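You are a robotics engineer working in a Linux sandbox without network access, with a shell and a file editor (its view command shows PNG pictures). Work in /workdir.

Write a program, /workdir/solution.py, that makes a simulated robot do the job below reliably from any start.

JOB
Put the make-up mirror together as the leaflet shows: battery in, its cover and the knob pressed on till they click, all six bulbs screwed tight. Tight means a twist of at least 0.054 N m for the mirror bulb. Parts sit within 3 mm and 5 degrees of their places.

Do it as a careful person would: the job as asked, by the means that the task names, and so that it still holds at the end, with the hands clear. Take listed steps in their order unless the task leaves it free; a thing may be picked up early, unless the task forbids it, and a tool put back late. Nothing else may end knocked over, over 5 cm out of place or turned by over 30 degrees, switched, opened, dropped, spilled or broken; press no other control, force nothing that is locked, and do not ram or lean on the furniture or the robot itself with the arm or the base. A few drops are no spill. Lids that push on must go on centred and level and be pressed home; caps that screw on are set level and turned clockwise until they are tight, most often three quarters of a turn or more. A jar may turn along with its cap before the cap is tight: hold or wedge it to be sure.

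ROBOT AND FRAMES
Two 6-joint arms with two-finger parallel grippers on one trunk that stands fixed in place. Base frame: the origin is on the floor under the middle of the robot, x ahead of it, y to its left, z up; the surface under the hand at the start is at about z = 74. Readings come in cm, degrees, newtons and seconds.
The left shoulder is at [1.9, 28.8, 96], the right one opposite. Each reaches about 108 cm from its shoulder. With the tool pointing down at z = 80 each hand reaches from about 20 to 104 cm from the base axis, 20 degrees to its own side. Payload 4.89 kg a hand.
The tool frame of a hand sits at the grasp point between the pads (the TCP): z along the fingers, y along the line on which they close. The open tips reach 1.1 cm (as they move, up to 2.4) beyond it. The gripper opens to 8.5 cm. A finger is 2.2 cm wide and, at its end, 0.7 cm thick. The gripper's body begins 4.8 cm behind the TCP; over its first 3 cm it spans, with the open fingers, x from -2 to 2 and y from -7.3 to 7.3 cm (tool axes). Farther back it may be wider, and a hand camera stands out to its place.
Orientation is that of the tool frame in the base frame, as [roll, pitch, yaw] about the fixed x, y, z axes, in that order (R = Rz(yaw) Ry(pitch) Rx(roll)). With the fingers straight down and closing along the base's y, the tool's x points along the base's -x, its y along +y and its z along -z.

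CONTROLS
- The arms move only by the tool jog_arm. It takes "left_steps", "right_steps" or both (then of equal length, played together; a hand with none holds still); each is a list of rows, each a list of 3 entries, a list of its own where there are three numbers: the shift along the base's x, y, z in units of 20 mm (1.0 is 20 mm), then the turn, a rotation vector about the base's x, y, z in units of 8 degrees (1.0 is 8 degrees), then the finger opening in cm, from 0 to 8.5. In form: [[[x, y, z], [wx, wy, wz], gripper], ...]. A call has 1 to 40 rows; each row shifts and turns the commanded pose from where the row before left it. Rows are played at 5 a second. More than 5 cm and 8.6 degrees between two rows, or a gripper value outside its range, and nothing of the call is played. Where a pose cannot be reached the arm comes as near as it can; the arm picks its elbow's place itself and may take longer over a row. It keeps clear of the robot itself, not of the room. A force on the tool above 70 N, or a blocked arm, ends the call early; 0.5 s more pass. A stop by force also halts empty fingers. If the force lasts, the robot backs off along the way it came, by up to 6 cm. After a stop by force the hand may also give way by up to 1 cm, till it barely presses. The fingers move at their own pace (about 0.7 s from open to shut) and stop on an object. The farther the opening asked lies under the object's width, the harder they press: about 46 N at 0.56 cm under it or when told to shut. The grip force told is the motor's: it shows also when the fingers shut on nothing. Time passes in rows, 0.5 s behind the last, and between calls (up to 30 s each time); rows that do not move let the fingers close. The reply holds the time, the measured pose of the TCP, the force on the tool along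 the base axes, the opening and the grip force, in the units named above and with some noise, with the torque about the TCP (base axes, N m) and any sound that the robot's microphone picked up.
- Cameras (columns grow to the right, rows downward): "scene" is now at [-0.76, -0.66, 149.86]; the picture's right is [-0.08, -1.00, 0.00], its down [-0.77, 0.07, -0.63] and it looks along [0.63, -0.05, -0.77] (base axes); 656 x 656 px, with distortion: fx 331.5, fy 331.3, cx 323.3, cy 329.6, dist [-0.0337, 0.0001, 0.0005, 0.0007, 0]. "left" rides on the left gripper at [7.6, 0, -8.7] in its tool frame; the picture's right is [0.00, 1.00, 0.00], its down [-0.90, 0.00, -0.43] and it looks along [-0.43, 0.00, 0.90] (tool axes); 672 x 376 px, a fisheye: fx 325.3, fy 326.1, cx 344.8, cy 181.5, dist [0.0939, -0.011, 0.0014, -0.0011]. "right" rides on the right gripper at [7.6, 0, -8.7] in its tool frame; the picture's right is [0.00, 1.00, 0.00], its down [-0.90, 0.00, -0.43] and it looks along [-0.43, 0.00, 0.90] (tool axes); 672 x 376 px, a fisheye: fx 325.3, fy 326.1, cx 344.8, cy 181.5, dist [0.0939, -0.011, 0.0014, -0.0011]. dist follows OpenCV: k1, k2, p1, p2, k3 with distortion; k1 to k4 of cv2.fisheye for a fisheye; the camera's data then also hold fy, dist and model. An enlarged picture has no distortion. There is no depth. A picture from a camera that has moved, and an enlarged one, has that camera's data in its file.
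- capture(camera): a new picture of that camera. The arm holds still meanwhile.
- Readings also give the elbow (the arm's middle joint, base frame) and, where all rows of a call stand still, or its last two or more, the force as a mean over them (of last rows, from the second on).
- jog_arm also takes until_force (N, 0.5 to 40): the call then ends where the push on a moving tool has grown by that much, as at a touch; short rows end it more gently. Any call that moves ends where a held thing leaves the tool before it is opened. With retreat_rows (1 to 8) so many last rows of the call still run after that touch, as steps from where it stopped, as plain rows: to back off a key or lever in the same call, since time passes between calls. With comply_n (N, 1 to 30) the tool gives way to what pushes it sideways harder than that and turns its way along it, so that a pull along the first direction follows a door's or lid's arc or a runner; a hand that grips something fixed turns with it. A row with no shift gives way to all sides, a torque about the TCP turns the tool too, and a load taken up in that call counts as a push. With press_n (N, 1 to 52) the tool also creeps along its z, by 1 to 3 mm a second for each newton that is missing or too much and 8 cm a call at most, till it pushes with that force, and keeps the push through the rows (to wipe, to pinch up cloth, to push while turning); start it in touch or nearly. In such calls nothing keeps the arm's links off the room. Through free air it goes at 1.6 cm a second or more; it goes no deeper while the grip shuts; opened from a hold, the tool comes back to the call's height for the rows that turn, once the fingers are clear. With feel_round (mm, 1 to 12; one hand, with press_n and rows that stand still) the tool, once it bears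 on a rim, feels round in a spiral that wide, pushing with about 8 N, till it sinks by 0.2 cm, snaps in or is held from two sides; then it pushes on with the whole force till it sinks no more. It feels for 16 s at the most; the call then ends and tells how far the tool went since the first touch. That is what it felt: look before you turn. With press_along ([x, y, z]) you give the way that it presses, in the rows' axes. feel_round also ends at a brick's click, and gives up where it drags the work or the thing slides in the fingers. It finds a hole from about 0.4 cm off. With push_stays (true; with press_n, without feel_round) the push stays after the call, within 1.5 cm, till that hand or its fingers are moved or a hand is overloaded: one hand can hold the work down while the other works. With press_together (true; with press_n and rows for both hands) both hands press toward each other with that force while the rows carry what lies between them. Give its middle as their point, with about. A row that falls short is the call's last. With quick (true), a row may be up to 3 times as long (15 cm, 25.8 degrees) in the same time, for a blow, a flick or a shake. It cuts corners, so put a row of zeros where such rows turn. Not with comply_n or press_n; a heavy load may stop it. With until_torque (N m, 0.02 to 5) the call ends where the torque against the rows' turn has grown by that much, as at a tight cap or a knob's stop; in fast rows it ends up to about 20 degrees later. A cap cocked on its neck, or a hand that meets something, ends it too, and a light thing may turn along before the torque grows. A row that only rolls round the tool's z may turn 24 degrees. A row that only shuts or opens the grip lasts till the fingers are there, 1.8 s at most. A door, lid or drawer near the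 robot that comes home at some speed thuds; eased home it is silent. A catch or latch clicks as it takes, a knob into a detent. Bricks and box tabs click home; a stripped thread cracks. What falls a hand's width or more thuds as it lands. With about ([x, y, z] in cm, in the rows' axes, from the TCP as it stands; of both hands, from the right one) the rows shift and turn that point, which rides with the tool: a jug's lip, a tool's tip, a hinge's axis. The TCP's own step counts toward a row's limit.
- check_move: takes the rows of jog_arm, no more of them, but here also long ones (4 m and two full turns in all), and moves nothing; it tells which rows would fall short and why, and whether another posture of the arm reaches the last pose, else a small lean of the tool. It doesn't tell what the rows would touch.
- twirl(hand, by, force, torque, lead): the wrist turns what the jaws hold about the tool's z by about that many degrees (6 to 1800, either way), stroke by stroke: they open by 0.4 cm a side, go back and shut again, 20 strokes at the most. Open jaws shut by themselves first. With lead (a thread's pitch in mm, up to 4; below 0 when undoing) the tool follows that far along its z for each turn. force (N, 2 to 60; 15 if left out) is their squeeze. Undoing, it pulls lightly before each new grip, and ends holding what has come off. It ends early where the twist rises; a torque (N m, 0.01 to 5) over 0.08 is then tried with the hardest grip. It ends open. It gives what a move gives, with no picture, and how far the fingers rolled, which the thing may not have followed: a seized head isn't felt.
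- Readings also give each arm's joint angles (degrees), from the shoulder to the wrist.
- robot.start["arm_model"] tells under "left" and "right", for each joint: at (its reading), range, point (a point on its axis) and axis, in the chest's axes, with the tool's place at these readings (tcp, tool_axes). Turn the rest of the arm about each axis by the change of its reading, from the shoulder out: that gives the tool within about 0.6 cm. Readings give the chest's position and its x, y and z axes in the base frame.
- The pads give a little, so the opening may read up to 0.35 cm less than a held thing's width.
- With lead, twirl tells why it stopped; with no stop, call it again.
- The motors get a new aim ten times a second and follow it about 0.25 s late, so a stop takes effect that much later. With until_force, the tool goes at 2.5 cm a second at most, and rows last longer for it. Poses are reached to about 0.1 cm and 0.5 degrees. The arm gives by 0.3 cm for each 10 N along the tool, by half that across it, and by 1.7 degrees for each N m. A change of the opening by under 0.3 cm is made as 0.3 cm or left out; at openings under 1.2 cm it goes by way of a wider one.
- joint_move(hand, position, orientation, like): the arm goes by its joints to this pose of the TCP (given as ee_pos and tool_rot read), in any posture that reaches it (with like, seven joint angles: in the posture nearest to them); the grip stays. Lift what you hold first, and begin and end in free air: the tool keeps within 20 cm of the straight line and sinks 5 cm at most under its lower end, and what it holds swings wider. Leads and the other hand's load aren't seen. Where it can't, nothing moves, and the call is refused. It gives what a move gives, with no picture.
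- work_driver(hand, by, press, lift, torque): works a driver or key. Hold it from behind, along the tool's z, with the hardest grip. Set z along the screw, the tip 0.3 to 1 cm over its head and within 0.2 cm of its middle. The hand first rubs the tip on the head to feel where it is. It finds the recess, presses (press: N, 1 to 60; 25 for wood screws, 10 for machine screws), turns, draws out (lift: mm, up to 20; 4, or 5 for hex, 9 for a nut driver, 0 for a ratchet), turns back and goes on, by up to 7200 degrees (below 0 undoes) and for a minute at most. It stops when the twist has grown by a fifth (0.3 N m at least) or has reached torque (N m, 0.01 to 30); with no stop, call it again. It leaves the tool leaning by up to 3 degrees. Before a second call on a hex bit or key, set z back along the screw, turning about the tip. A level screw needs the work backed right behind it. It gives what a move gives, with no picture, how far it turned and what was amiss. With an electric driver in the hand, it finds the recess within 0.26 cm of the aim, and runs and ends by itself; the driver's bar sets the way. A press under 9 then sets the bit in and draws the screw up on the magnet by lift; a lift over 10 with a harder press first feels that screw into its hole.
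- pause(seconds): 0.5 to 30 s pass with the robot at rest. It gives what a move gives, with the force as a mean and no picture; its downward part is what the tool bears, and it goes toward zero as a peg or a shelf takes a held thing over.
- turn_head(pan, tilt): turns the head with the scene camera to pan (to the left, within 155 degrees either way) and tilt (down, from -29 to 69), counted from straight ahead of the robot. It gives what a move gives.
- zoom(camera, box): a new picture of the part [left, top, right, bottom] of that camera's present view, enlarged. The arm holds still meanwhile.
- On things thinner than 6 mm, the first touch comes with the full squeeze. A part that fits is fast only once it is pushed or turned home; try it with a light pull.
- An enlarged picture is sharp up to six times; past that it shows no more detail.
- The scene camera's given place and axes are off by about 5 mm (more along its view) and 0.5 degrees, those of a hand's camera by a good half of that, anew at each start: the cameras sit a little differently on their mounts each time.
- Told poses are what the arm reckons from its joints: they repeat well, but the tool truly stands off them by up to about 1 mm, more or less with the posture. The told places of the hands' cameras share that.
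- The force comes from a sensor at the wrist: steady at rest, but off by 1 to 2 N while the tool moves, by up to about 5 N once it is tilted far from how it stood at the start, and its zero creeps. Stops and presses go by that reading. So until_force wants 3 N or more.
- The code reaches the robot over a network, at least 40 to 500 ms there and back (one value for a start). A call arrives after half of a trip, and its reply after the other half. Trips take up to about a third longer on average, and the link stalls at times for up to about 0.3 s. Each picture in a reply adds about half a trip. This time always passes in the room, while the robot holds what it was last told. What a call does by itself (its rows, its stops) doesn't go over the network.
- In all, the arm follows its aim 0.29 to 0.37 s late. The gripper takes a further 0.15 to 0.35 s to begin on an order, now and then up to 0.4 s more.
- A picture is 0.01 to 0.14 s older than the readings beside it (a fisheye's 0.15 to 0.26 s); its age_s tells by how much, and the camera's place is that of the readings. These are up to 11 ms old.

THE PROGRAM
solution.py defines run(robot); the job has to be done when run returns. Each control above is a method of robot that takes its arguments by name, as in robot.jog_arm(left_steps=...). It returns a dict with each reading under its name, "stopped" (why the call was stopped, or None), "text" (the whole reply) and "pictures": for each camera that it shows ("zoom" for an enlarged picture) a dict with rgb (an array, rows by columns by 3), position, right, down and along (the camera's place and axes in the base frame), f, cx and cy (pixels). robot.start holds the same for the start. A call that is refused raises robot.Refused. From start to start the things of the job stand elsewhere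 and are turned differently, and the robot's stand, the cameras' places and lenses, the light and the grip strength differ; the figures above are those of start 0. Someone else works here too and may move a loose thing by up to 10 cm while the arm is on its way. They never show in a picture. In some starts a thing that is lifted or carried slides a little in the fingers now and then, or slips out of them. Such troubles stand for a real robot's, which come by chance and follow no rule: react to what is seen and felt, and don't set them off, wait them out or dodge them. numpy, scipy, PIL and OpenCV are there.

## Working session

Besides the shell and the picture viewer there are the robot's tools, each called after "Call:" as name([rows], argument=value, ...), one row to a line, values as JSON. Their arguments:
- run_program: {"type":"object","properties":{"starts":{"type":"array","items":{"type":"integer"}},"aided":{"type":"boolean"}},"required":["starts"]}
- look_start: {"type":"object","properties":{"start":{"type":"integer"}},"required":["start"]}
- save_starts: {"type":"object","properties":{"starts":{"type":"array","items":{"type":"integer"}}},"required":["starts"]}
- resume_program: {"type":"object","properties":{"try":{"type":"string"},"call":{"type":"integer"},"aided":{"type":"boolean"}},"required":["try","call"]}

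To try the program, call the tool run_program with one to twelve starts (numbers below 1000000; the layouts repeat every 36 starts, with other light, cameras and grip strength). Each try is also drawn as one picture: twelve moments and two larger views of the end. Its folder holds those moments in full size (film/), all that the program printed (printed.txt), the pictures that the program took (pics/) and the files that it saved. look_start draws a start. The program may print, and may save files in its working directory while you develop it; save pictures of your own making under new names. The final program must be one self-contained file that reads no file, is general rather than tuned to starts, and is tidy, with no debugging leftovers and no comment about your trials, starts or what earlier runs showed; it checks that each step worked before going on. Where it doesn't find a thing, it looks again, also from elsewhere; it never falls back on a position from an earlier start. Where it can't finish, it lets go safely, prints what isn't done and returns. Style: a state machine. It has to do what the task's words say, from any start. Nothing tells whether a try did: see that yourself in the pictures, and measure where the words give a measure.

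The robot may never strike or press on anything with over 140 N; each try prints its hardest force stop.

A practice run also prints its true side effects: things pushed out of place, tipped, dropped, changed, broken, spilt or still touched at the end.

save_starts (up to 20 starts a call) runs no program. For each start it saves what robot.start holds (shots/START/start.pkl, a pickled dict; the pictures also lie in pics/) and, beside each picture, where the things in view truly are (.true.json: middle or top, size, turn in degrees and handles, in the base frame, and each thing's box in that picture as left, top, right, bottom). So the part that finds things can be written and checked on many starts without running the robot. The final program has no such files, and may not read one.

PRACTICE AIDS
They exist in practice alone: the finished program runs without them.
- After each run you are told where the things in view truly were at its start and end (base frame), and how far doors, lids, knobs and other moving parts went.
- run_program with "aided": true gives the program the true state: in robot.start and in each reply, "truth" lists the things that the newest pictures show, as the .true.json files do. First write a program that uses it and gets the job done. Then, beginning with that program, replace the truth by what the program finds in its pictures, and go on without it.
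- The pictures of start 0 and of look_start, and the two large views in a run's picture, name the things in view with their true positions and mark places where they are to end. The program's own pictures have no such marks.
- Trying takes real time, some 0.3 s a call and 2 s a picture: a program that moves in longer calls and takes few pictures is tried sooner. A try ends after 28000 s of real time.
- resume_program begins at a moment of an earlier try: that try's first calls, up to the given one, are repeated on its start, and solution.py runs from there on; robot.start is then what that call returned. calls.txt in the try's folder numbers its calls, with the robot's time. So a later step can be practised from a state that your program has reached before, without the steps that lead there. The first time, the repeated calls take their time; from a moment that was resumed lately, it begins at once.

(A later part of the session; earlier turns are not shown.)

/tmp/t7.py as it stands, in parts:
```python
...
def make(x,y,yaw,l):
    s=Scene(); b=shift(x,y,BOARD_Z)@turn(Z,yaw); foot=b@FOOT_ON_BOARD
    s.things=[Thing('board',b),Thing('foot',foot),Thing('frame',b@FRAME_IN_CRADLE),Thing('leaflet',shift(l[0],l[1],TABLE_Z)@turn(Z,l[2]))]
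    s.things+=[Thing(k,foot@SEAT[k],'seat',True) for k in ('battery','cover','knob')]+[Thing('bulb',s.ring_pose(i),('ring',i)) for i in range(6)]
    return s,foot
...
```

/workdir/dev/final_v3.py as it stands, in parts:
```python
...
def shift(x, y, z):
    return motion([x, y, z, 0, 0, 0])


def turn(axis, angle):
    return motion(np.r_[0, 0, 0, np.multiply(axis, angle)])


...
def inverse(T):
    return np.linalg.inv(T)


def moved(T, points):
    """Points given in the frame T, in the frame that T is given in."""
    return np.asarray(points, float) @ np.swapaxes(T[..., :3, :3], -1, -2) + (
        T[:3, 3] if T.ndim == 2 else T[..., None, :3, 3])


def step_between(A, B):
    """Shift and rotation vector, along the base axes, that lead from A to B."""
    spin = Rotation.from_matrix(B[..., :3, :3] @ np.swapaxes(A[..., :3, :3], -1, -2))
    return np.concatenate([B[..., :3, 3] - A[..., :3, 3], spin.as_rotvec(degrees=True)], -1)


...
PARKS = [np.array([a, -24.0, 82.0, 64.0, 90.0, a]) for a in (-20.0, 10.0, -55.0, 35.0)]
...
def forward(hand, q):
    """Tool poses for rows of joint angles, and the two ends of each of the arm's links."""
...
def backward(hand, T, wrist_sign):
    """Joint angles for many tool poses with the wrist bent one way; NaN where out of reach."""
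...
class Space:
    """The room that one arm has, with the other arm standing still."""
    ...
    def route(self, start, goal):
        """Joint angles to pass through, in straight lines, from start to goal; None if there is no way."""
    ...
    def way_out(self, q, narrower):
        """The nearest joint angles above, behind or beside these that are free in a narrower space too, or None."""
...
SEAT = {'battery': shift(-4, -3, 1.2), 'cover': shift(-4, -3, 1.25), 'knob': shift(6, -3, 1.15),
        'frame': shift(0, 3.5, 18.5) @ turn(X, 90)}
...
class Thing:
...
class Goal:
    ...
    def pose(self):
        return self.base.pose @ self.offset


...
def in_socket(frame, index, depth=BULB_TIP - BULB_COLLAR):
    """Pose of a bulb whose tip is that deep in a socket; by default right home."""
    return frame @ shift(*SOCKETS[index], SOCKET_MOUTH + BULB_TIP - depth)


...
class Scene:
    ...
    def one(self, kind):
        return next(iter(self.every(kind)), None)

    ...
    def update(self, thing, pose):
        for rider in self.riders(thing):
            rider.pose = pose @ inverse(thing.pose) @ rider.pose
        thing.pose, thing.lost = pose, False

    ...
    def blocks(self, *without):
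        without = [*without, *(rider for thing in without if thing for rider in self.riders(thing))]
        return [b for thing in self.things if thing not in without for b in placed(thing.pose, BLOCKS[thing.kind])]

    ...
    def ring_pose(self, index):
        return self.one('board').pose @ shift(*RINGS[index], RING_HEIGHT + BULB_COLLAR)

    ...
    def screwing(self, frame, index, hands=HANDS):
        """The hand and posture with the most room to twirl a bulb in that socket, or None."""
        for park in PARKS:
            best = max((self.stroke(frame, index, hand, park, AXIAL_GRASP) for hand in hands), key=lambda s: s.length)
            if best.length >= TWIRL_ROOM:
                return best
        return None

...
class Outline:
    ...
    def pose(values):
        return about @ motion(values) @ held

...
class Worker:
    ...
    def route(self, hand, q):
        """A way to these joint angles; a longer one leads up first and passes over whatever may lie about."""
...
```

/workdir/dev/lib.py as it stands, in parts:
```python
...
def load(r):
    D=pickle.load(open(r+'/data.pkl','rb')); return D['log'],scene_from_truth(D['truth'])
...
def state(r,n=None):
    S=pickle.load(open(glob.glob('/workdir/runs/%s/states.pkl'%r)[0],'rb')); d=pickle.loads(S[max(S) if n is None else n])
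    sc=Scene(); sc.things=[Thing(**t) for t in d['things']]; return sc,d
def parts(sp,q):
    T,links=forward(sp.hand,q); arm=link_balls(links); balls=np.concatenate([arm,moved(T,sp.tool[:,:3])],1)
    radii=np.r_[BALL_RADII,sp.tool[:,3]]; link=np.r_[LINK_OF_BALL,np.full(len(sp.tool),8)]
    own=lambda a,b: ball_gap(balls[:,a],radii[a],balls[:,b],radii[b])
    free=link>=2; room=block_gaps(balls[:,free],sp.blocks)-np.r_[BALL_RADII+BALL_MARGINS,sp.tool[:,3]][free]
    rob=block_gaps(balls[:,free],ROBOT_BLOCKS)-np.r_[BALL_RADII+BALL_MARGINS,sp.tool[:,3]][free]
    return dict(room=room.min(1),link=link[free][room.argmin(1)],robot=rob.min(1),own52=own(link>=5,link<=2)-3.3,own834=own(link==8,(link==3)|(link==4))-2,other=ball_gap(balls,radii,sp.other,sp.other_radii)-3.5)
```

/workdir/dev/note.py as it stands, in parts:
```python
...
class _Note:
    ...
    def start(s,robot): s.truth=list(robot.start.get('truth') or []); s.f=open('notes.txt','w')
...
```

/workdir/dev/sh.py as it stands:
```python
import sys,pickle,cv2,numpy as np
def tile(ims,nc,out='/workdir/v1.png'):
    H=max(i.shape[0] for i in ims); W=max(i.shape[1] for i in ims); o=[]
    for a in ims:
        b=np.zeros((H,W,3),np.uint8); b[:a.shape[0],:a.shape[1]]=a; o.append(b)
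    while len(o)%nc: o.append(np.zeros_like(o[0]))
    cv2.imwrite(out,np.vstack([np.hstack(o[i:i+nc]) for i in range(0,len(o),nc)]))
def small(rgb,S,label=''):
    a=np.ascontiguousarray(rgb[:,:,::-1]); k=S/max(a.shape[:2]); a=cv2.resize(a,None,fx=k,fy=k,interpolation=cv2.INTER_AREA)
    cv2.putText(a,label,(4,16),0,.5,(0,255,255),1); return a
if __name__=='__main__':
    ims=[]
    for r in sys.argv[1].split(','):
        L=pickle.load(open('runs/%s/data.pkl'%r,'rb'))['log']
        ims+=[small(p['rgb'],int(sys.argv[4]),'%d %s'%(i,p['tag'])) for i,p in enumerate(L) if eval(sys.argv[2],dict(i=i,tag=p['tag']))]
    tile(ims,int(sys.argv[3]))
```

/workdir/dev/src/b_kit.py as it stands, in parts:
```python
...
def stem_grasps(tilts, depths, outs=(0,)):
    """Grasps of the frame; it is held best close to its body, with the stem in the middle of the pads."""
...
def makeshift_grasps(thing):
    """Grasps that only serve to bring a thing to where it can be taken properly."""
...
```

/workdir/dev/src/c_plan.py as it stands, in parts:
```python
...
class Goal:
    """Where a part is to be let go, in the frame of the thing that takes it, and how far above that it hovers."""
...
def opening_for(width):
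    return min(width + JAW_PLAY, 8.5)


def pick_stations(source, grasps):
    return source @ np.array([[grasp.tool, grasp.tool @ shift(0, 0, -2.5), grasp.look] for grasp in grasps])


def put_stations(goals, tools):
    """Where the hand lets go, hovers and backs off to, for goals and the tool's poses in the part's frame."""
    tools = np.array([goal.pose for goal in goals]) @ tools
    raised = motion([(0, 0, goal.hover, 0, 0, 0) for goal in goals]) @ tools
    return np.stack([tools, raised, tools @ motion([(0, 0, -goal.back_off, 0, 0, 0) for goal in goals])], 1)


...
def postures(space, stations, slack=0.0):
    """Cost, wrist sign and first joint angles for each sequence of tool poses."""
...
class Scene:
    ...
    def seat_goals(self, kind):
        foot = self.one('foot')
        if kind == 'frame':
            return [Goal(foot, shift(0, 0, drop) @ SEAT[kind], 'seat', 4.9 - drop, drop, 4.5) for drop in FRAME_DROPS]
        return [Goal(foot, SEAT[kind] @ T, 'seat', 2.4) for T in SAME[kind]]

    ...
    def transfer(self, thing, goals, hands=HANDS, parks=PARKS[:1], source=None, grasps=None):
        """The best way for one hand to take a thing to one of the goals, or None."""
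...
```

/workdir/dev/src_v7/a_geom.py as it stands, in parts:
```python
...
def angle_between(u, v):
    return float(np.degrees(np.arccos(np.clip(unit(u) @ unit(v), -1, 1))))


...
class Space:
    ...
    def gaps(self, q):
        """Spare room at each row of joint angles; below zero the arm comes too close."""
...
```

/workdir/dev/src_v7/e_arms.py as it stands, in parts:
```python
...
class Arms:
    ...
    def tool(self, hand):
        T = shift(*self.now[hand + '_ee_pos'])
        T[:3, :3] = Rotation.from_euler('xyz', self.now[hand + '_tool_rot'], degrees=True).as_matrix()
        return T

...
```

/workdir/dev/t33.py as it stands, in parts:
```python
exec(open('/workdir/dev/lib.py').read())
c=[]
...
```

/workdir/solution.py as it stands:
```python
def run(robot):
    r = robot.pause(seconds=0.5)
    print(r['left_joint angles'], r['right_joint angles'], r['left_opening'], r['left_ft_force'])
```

```bash
cd /workdir && cp dev/final_v3.py solution.py && cat > /tmp/t10.py <<'EOF'
exec(open('/tmp/t7.py').read().split("if __name__")[0])
st=pickle.load(open('/workdir/shots/0/start.pkl','rb')); print([j['range'] for j in st['arm_model']['left']['joints']] if 'joints' in st['arm_model']['left'] else st['arm_model']['left'])
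s,foot=make(49.5,58,-90,(75.4,61.1,-93))
s.things=[t for t in s.things if t.kind!='bulb']
s.update(s.one('foot'),shift(53.3,58.0,76.4)@turn(Z,-80)); fr=s.one('frame'); fr.pose=s.one('foot').pose@SEAT['frame']; fr.place='seat'; print(fr.pose[:3,3])
s.things+=[Thing('bulb',s.ring_pose(i),('ring',i)) for i in (0,2,3)]+[Thing('bulb',shift(52.8,30.9,76.5)@turn(X,90))]
s.things+=[Thing('bulb',in_socket(fr.pose,0),('socket',0),True),Thing('bulb',in_socket(fr.pose,1,.5),('socket',1))]
q=np.array([-47.5,19.5,157.1,87.4,-53.1,-89.5]); T=forward('left',q)[0][0]
print('tool in bulb',step_between(np.eye(4),inverse(s.things[-1].pose)@T),moved(s.things[-1].pose,(0,0,-.87)))
sp=Space('left',s.blocks(),PARKS[0],4.5); print(parts(sp,q))
for k in (-2,-1,1,2,3):
    o=T@shift(0,0,-k); b=backward('left',o,-1.); print(k,b,{a:round(float(v[0]),2) for a,v in parts(sp,b).items()})
for d in ((1,0,0),(-1,0,0),(3.5,0,0),(-3.5,0,0)):
    o=T@shift(*d); b=backward('left',o,-1.); print(d,o[:3,3],b,{a:round(float(v[0]),2) for a,v in parts(sp,b).items()})
for i in range(6): print(i,s.screwing(fr.pose,i))
print(sp.way_out(q,sp), sp.route(q,PARKS[0]))
pickle.dump([t.__dict__ for t in s.things],open('/tmp/s1994.pkl','wb'))
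EOF
python /tmp/t10.py
```

```text
{'at': [17.24, 8.65, 0.0, 90.98, 99.61, 90.01, 17.29], 'range': [[-170.0, 170.0], [-95.0, 112.0], [0.0, 0.0], [2.0, 164.0], [-66.0, 273.0], [-170.0, 170.0], [-175.0, 175.0]], 'point': [[6.0, 42.0, 0.0], [1.91, 28.82, 0.0], [1.91, 28.82, 0.0], [11.89, 39.44, 42.02], [48.81, 27.98, 35.46], [45.04, 15.85, 35.46], [54.59, 12.89, 25.46]], 'axis': [[0.0, 0.0, -1.0], [0.2964, 0.9551, 0.0], [0.0, 0.0, 0.0], [0.2964, 0.9551, 0.0], [-0.2964, -0.9551, 0.0], [0.9551, -0.2964, -0.0003], [0.0003, -0.0002, 1.0]], 'slides': [False, False, False, False, False, False, False], 'tcp': [54.58, 12.89, 11.25], 'tool_axes': [[-1.0, -0.0009, 0.0003], [-0.0009, 1.0, 0.0002], [-0.0003, 0.0002, -1.0]]}
[56.75 58.61 94.9 ]
tool in bulb [   0.19    0.1     2.04 -179.36   -0.03    0.93] [53.75 50.36 87.1 ]
{'room': array([0.47]), 'link': array([8]), 'robot': array([1.5]), 'own52': array([2.75]), 'own834': array([13.46]), 'other': array([43.31])}
-2 [[-43.82  20.12 153.44  84.33 -56.78 -89.56]] {'room': 0.4, 'link': 8.0, 'robot': 3.33, 'own52': 5.02, 'own834': 13.14, 'other': 42.52}
-1 [[-45.55  19.77 155.25  85.8  -55.05 -89.53]] {'room': 0.47, 'link': 8.0, 'robot': 2.41, 'own52': 3.96, 'own834': 13.3, 'other': 42.89}
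1 [[-49.71  19.33 159.01  89.17 -50.9  -89.46]] {'room': 0.59, 'link': 8.0, 'robot': 0.61, 'own52': 1.49, 'own834': 13.64, 'other': 43.81}
2 [[-52.23  19.31 161.    91.17 -48.37 -89.41]] {'room': -0.25, 'link': 7.0, 'robot': -0.25, 'own52': 0.17, 'own834': 13.84, 'other': 44.4}
3 [[-55.18  19.52 163.09  93.51 -45.42 -89.35]] {'room': -1.05, 'link': 7.0, 'robot': -1.05, 'own52': -1.22, 'own834': 14.07, 'other': 45.11}
(1, 0, 0) [51.1  48.69 87.2 ] [[-44.7   19.51 156.99  87.27 -55.9  -89.55]] {'room': 0.5, 'link': 8.0, 'robot': 1.66, 'own52': 2.82, 'own834': 13.22, 'other': 42.7}
(-1, 0, 0) [50.73 50.66 87.2 ] [[-50.2   19.5  157.13  87.45 -50.4  -89.45]] {'room': 0.47, 'link': 8.0, 'robot': 1.33, 'own52': 2.73, 'own834': 13.68, 'other': 43.92}
(3.5, 0, 0) [51.56 46.23 87.2 ] [[-37.41  19.61 156.33  86.66 -63.19 -89.66]] {'room': 1.07, 'link': 8.0, 'robot': 2.09, 'own52': 3.25, 'own834': 12.54, 'other': 41.26}
(-3.5, 0, 0) [50.27 53.11 87.2 ] [[-56.49  19.55 156.82  87.28 -44.12 -89.32]] {'room': 0.91, 'link': 7.0, 'robot': 0.91, 'own52': 2.93, 'own834': 14.16, 'other': 45.43}
0 Stroke(hand='left', park=array([-20., -24.,  82.,  64.,  90., -20.]), sign=-1.0, start=np.float64(285.0), length=np.float64(330.0))
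1 Stroke(hand='left', park=array([-20., -24.,  82.,  64.,  90., -20.]), sign=-1.0, start=np.float64(285.0), length=np.float64(270.0))
2 Stroke(hand='left', park=array([-20., -24.,  82.,  64.,  90., -20.]), sign=-1.0, start=np.float64(285.0), length=np.float64(330.0))
3 Stroke(hand='left', park=array([-20., -24.,  82.,  64.,  90., -20.]), sign=-1.0, start=np.float64(285.0), length=np.float64(330.0))
4 Stroke(hand='left', park=array([-20., -24.,  82.,  64.,  90., -20.]), sign=-1.0, start=np.float64(285.0), length=np.float64(330.0))
5 Stroke(hand='left', park=array([-20., -24.,  82.,  64.,  90., -20.]), sign=-1.0, start=np.float64(285.0), length=np.float64(330.0))
[-47.5  19.5 157.1  87.4 -53.1 -89.5] None
```

```bash
cd /workdir && cat > /tmp/t11.py <<'EOF'
exec(open('/workdir/dev/lib.py').read())
sc,d=state('041_start2011'); fr=sc.one('frame'); fr.lost=False; B=sc.one('board').pose
print('frame',step_between(np.eye(4),inverse(B)@fr.pose))
sp=Space('left',sc.blocks(fr),PARKS[0],opening_for(4))
for name,pose in (('now',fr.pose),('planned',B@FRAME_ON_CRADLE),('cradle',B@FRAME_IN_CRADLE)):
  print(name)
  for g in stem_grasps((15,10,5,2.5,0,-5,-10),(2.05,.35)):
    st=pick_stations(pose,[g]); q=backward('left',st[0],1.); 
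    with np.errstate(all='ignore'):
        room=sp.gaps(np.nan_to_num(q))
    put=postures(sp,put_stations(sc.seat_goals('frame'),g.tool))[0]
    print('  ',g.tool[:3,3],round(angle_between(g.tool[:3,2],-Z)),'bend',q[:,2],'room',room,'put',put)
print('stay',sc.transfer(fr,[Goal(fr,np.eye(4),hover=LIFT)],grasps=makeshift_grasps(fr)))
EOF
python /tmp/t11.py 2>&1 | cut -c1-200; cat > solution.py <<'EOF'
def run(robot):
    r = robot.pause(seconds=0.5)
    print(r['left_joint angles'], r['right_joint angles'], r['left_opening'], r['left_ee_pos'])
EOF
grep -v "TEXT" runs/041_start2002/notes.txt | grep "take\|SETBACK\|again" | sed -n 6,16p | cut -c1-170
```

```text
frame [-19.37  -3.47   3.96  -1.08  -3.32   0.29]
now
   [  0.   -13.24   0.21] 15 bend [  nan   nan 33.98] room [5.53 5.53 5.52] put [1.23 0.48 0.48]
   [  0.   -12.8    1.85] 15 bend [nan nan 33.] room [5.53 5.53 5.52] put [0.3 0.3 0.3]
   [  0.   -13.18   0.21] 10 bend [  nan   nan 33.68] room [5.53 5.53 5.52] put [ inf  inf 0.52]
   [  0.   -12.88   1.89] 10 bend [ nan  nan 32.7] room [5.53 5.53 5.52] put [0.3 0.3 0.3]
   [  0.   -13.11   0.21] 5 bend [  nan   nan 33.39] room [5.53 5.53 5.52] put [inf inf inf]
   [  0.   -12.97   1.91] 5 bend [  nan   nan 32.39] room [5.53 5.53 5.52] put [0.3 0.3 0.3]
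   [  0.   -13.08   0.21] 2 bend [ 9.08   nan 33.24] room [1.95 5.53 5.52] put [inf inf inf]
   [  0.   -13.01   1.91] 2 bend [  nan   nan 32.24] room [5.53 5.53 5.52] put [0.3 0.3 0.3]
   [  0.   -13.05   0.21] 0 bend [18.69 14.67 33.09] room [1.98 3.07 5.52] put [inf inf inf]
   [  0.   -13.05   1.91] 0 bend [16.15 10.51 32.09] room [2.7  4.23 5.52] put [1.14 0.3  0.3 ]
   [  0.   -13.15   0.21] 5 bend [30.31 29.   33.39] room [1.95 3.21 5.52] put [inf inf inf]
   [  0.   -13.3    1.91] 5 bend [29.47 27.81 32.39] room [2.79 4.43 5.52] put [ inf  inf 1.48]
   [  0.   -13.25   0.21] 10 bend [38.45 38.19 37.41] room [1.9  3.35 5.52] put [inf inf inf]
   [  0.   -13.55   1.89] 10 bend [38.31 37.81 36.74] room [2.89 4.62 5.52] put [inf inf inf]
planned
   [  0.   -13.24   0.21] 15 bend [  nan   nan 41.51] room [5.16 5.17 5.52] put [1.23 0.48 0.48]
   [  0.   -12.8    1.85] 15 bend [  nan   nan 41.11] room [5.17 5.18 5.52] put [0.3 0.3 0.3]
   [  0.   -13.18   0.21] 10 bend [  nan   nan 41.26] room [5.53 5.53 5.52] put [ inf  inf 0.52]
   [  0.   -12.88   1.89] 10 bend [  nan   nan 40.86] room [5.53 5.53 5.52] put [0.3 0.3 0.3]
   [  0.   -13.11   0.21] 5 bend [16.96 11.97 41.01] room [2.   3.03 5.52] put [inf inf inf]
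   [  0.   -12.97   1.91] 5 bend [13.86  5.63 40.61] room [2.74 4.06 5.52] put [0.3 0.3 0.3]
   [  0.   -13.08   0.21] 2 bend [23.55 20.93 40.89] room [2.03 3.05 5.52] put [inf inf inf]
   [  0.   -13.01   1.91] 2 bend [21.87 18.58 40.49] room [2.73 4.12 5.52] put [0.3 0.3 0.3]
   [  0.   -13.05   0.21] 0 bend [28.63 27.05 40.77] room [2.06 3.06 5.52] put [inf inf inf]
   [  0.   -13.05   1.91] 0 bend [27.62 25.65 40.36] room [2.72 4.18 5.52] put [1.14 0.3  0.3 ]
   [  0.   -13.15   0.21] 5 bend [37.2  36.8  41.01] room [2.   3.2  5.52] put [inf inf inf]
   [  0.   -13.3    1.91] 5 bend [36.97 36.32 40.61] room [2.8  4.38 5.52] put [ inf  inf 1.48]
   [  0.   -13.25   0.21] 10 bend [43.97 44.32 44.33] room [1.96 3.34 5.52] put [inf inf inf]
   [  0.   -13.55   1.89] 10 bend [44.24 44.38 44.14] room [2.9  4.57 5.52] put [inf inf inf]
cradle
   [  0.   -13.24   0.21] 15 bend [nan nan nan] room [4.96 5.01 5.52] put [1.23 0.48 0.48]
   [  0.   -12.8    1.85] 15 bend [nan nan nan] room [5.   5.05 5.52] put [0.3 0.3 0.3]
   [  0.   -13.18   0.21] 10 bend [nan nan nan] room [5.53 5.53 5.52] put [ inf  inf 0.52]
   [  0.   -12.88   1.89] 10 bend [nan nan nan] room [5.53 5.53 5.52] put [0.3 0.3 0.3]
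   [  0.   -13.11   0.21] 5 bend [nan nan nan] room [5.53 5.53 5.52] put [inf inf inf]
   [  0.   -12.97   1.91] 5 bend [nan nan nan] room [5.53 5.53 5.52] put [0.3 0.3 0.3]
   [  0.   -13.08   0.21] 2 bend [nan nan nan] room [5.53 5.53 5.52] put [inf inf inf]
   [  0.   -13.01   1.91] 2 bend [nan nan nan] room [5.53 5.53 5.52] put [0.3 0.3 0.3]
   [  0.   -13.05   0.21] 0 bend [nan nan nan] room [5.53 5.53 5.52] put [inf inf inf]
   [  0.   -13.05   1.91] 0 bend [nan nan nan] room [5.53 5.53 5.52] put [1.14 0.3  0.3 ]
   [  0.   -13.15   0.21] 5 bend [nan nan nan] room [5.52 5.52 5.52] put [inf inf inf]
   [  0.   -13.3    1.91] 5 bend [nan nan nan] room [5.52 5.52 5.52] put [ inf  inf 1.48]
   [  0.   -13.25   0.21] 10 bend [12.65 14.15 14.69] room [0.54 1.39 3.92] put [inf inf inf]
   [  0.   -13.55   1.89] 10 bend [13.79 14.61 14.44] room [1.03 2.73 5.52] put [inf inf inf]
stay Transfer(hand='left', park=array([-20., -24.,  82.,  64.,  90., -20.]), grasp=Grasp(tool=array([[  0.  ,   1.  ,   0.  ,   0.  ],
       [  0.98,   0.  ,   0.17, -13.25],
       [  0.17,   0.  ,  -0.98,   0.21],
       [  0.  ,   0.  ,   0.  ,   1.  ]]), width=4.0, dislike=1.25, look=array([[  0.  ,   1.  ,   0.  ,   0.  ],
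       [  0.98,   0.  ,   0.17, -14.21],
       [  0.17,   0.  ,  -0.98,   5.63],
       [  0.  ,   0.  ,   0.  ,   1.  ]])), sign=np.float64(1.0), goal=Goal(base=Thing(kind='frame', pose=array([[ -0.7 ,   0.71,   0.05, 104.93],
       [ -0.71,  -0.7 ,   0.03,  25.75],
       [  0.06,  -0.02,   1.  ,  78.76],
       [  0.  ,   0.  ,   0.  ,   1.  ]]), place=None, fast=False, lost=False), offset=array([[1., 0., 0., 0.],
       [0., 1., 0., 0.],
       [0., 0., 1., 0.],
       [0., 0., 0., 1.]]), place=None, hover=2.5, dislike=0.0, back_off=3.5), cost=np.float64(1.3535132422702971))
164 c78 again knob 0.79 [0.16 0.13 0.00 -0.00 0.00 -0.00] |kno err [-0.01 0.12 0.05] tilt 0/0 #19
208 c101 take bulb right 0.48 0.05 1.00 -20.00 ('ring', 2)
224 c106 again bulb 0.67 [0.06 -0.03 -0.03 0.71 -6.00 1.28] |bul err [-0.06 0.02 0.02] tilt 90/88 #23
251 c119 take bulb left 0.82 0.40 1.00 -20.00 ('ring', 2)
266 c123 again bulb 0.78 [0.91 0.49 -0.05 -2.31 -0.93 -0.36] |bul err [0.04 -0.13 -0.06] tilt 90/88 #27
294 c136 take bulb left 2.15 1.00 1.00 -20.00 ('ring', 1)
304 c139 again bulb 0.74 [0.85 0.28 -0.17 1.29 -0.13 -0.97] |bul err [0.06 0.01 -0.06] tilt 90/85 #31
310 c142 SETBACK stand_bulbs the bulb lies differently: the fingers met something
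316 c146 take bulb left 6.72 6.60 1.00 -20.00 None
327 c150 again bulb 0.62 [-0.10 -0.68 -0.00 0.04 -0.60 2.18] |bul err [-0.05 0.13 -0.08] tilt 90/89 #34
352 c163 take bulb left 1.51 0.35 -1.00 -20.00 ('ring', 3)
```

Call:
resume_program(try="040_start2002", call=117)

```text
start 2002: the program ran to its end; ended at 250 s after 1 calls; force stops 0; side effects: none; picture: runs/043_start2002/film.png
truly, at the start (base frame, cm): mirror battery middle [38.3, 39.1, 75.8], turned 88.0 degrees; mirror frame middle [45.0, 82.5, 78.7], turned -90.0 degrees; battery cover middle [60.7, 31.6, 76.0], turned 92.0 degrees; dimmer knob middle [31.5, 52.4, 75.6], turned -47.0 degrees; mirror bulb middle [39.0, 63.9, 76.5], turned 96.0 degrees; mirror bulb middle [54.9, 11.3, 75.7], turned -114.0 degrees; mirror bulb middle [48.0, 31.3, 76.5], turned 21.0 degrees; mirror bulb middle [64.5, 50.6, 75.7], turned 0.0 degrees; mirror bulb middle [45.4, 20.7, 75.7], turned -3.0 degrees; mirror bulb middle [53.5, 31.8, 76.5], turned 119.0 degrees
truly, at the end (base frame, cm): mirror battery middle [46.5, 62.0, 77.6], turned 90.0 degrees; mirror frame middle [45.0, 82.5, 78.7], turned -90.0 degrees; battery cover middle [46.5, 62.0, 77.7], turned 90.0 degrees; dimmer knob middle [46.5, 52.0, 77.5], turned -58.0 degrees; mirror bulb middle [39.7, 64.1, 76.5], turned 20.0 degrees; mirror bulb middle [56.0, 27.5, 77.8], turned -8.0 degrees; mirror bulb middle [47.9, 30.4, 76.5], turned -100.0 degrees; mirror bulb middle [64.5, 50.6, 75.7], turned 0.0 degrees; mirror bulb middle [45.4, 20.7, 75.7], turned -3.0 degrees; mirror bulb middle [54.3, 32.4, 76.5], turned 33.0 degrees
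[-20.2, -24.0, 0.0, 82.0, 64.0, 89.9, -19.9] [-20.1, -24.1, 0.0, 82.2, 64.1, 89.9, -19.7] 0.0 [37.34, 39.17, 132.56]
```

```bash
cd /workdir && cp dev/final_v3.py solution.py && cp -r dev/src dev/src_v8 && cat > /tmp/mk.py <<'EOF'
exec(open('/workdir/dev/lib.py').read())
out={}
for r in sorted(glob.glob('/workdir/runs/0[1-4]*_start*/states.pkl')):
    n=int(r.split('start')[1].split('/')[0])%36
    try: S=pickle.load(open(r,'rb'))
    except Exception: continue
    if not S or min(S)>5: continue
    for k in sorted(S):
        d=pickle.loads(S[k]); th=d['things']
        if len(th)==13:
            if all(t['place'] is None or t['kind']=='bulb' for t in th) and k<90: out[n]=[(t['kind'],t['pose'],t['place']) for t in pickle.loads(S[min(k+2,max(S))])['things']] if len(pickle.loads(S[min(k+2,max(S))])['things'])==13 else [(t['kind'],t['pose'],t['place']) for t in th]
            break
print(sorted(out), [n for n in range(36) if n not in out]); pickle.dump(out,open('/workdir/dev/layouts.pkl','wb'))
EOF
python /tmp/mk.py; cat dev/truthscene.py; python -c "
import json,glob;print(json.load(open(glob.glob('/workdir/shots/33/pics/000_scene.true.json')[0])))" | cut -c1-900
```

```text
[0, 1, 2, 3, 4, 5, 6, 7, 8, 9, 10, 11, 12, 13, 14, 15, 16, 17, 18, 19, 21, 22, 23, 24, 27, 28, 29, 31, 35] [20, 25, 26, 30, 32, 33, 34]
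def scene_from_truth(T):
    sc=Scene(); by=lambda n:[t for t in T if t['name']==n]
    P=lambda t:shift(*t['centre'])@turn(Z,t['yaw'])
    fr=by('mirror frame')[0]
    board=P(fr)@shift(24.5,4.5,-3.9) if not by('mirror foot') else P(by('mirror foot')[0])@shift(0,0,-2.6)
    sc.things+=[Thing('board',board),Thing('foot',board@FOOT_ON_BOARD),Thing('frame',board@FRAME_IN_CRADLE)]
    lf=by('mirror leaflet')
    sc.things.append(Thing('leaflet',P(lf[0])@shift(0,0,-13.3) if lf else board@shift(-2,26.5,-.8)))
    for n,k in (('mirror battery','battery'),('battery cover','cover'),('dimmer knob','knob')):
        for t in by(n):
            p=P(t)
            if t['tilt']>2:
                c=(inverse(board)@p)[:3,3]; d=np.abs(c[:2]-BOARD_MIDDLE)-BOARD_SIZE/2; i=np.argmax(d); o=np.zeros(3); o[i]=np.sign(c[i]-BOARD_MIDDLE[i]); o=board[:3,:3]@o
                p=stepped(p,np.r_[0,0,0,np.cross(Z,o)*t['tilt']])
            sc.things.append(Thing(k,p))
    for t in by('mirror bulb'):
        p=P(t)@turn(X,t['tilt'])@shift(0,0,.9); th=Thing('bulb',p)
        if t['tilt']<10: th.place=('ring',int(np.argmin([distance(sc.ring_pose(i),p) for i in range(6)])))
        sc.things.append(th)
    return sc
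{'time_s': 0.0, 'things': [{'name': 'mirror battery', 'centre': [35.4, 31.1, 75.8], 'size': [6.2, 3.2, 2.0], 'yaw': -114.0, 'tilt': 0, 'foot_top_z': [74.8, 76.8], 'box': [342, 344, 364, 371]}, {'name': 'mirror frame', 'centre': [45.0, 77.5, 78.7], 'size': [20.0, 30.0, 3.0], 'yaw': -90.0, 'tilt': 0, 'foot_top_z': [77.2, 80.2], 'box': [216, 230, 314, 279]}, {'name': 'battery cover', 'centre': [33.2, 16.4, 75.8], 'size': [7.7, 4.7, 2.5], 'yaw': 37.0, 'tilt': 8, 'foot_top_z': [74.0, 77.7], 'box': [384, 381, 407, 417]}, {'name': 'dimmer knob', 'centre': [39.6, 54.8, 75.6], 'size': [2.6, 2.6, 1.7], 'yaw': -120.0, 'tilt': 0, 'foot_top_z': [74.8, 76.5]}, {'name': 'mirror bulb', 'centre': [49.3, 39.4, 76.5], 'size': [3.4, 3.4, 5.5], 'yaw': 128.0, 'tilt': 90, 'foot_top_z': [74.8, 78.2], 'box': [352, 300, 372, 312]}, {'name': 'mirror bulb', 'centre': [56.4, 26.3, 76.5], 'size': [3.4, 3.4, 5.5], 'ya
```

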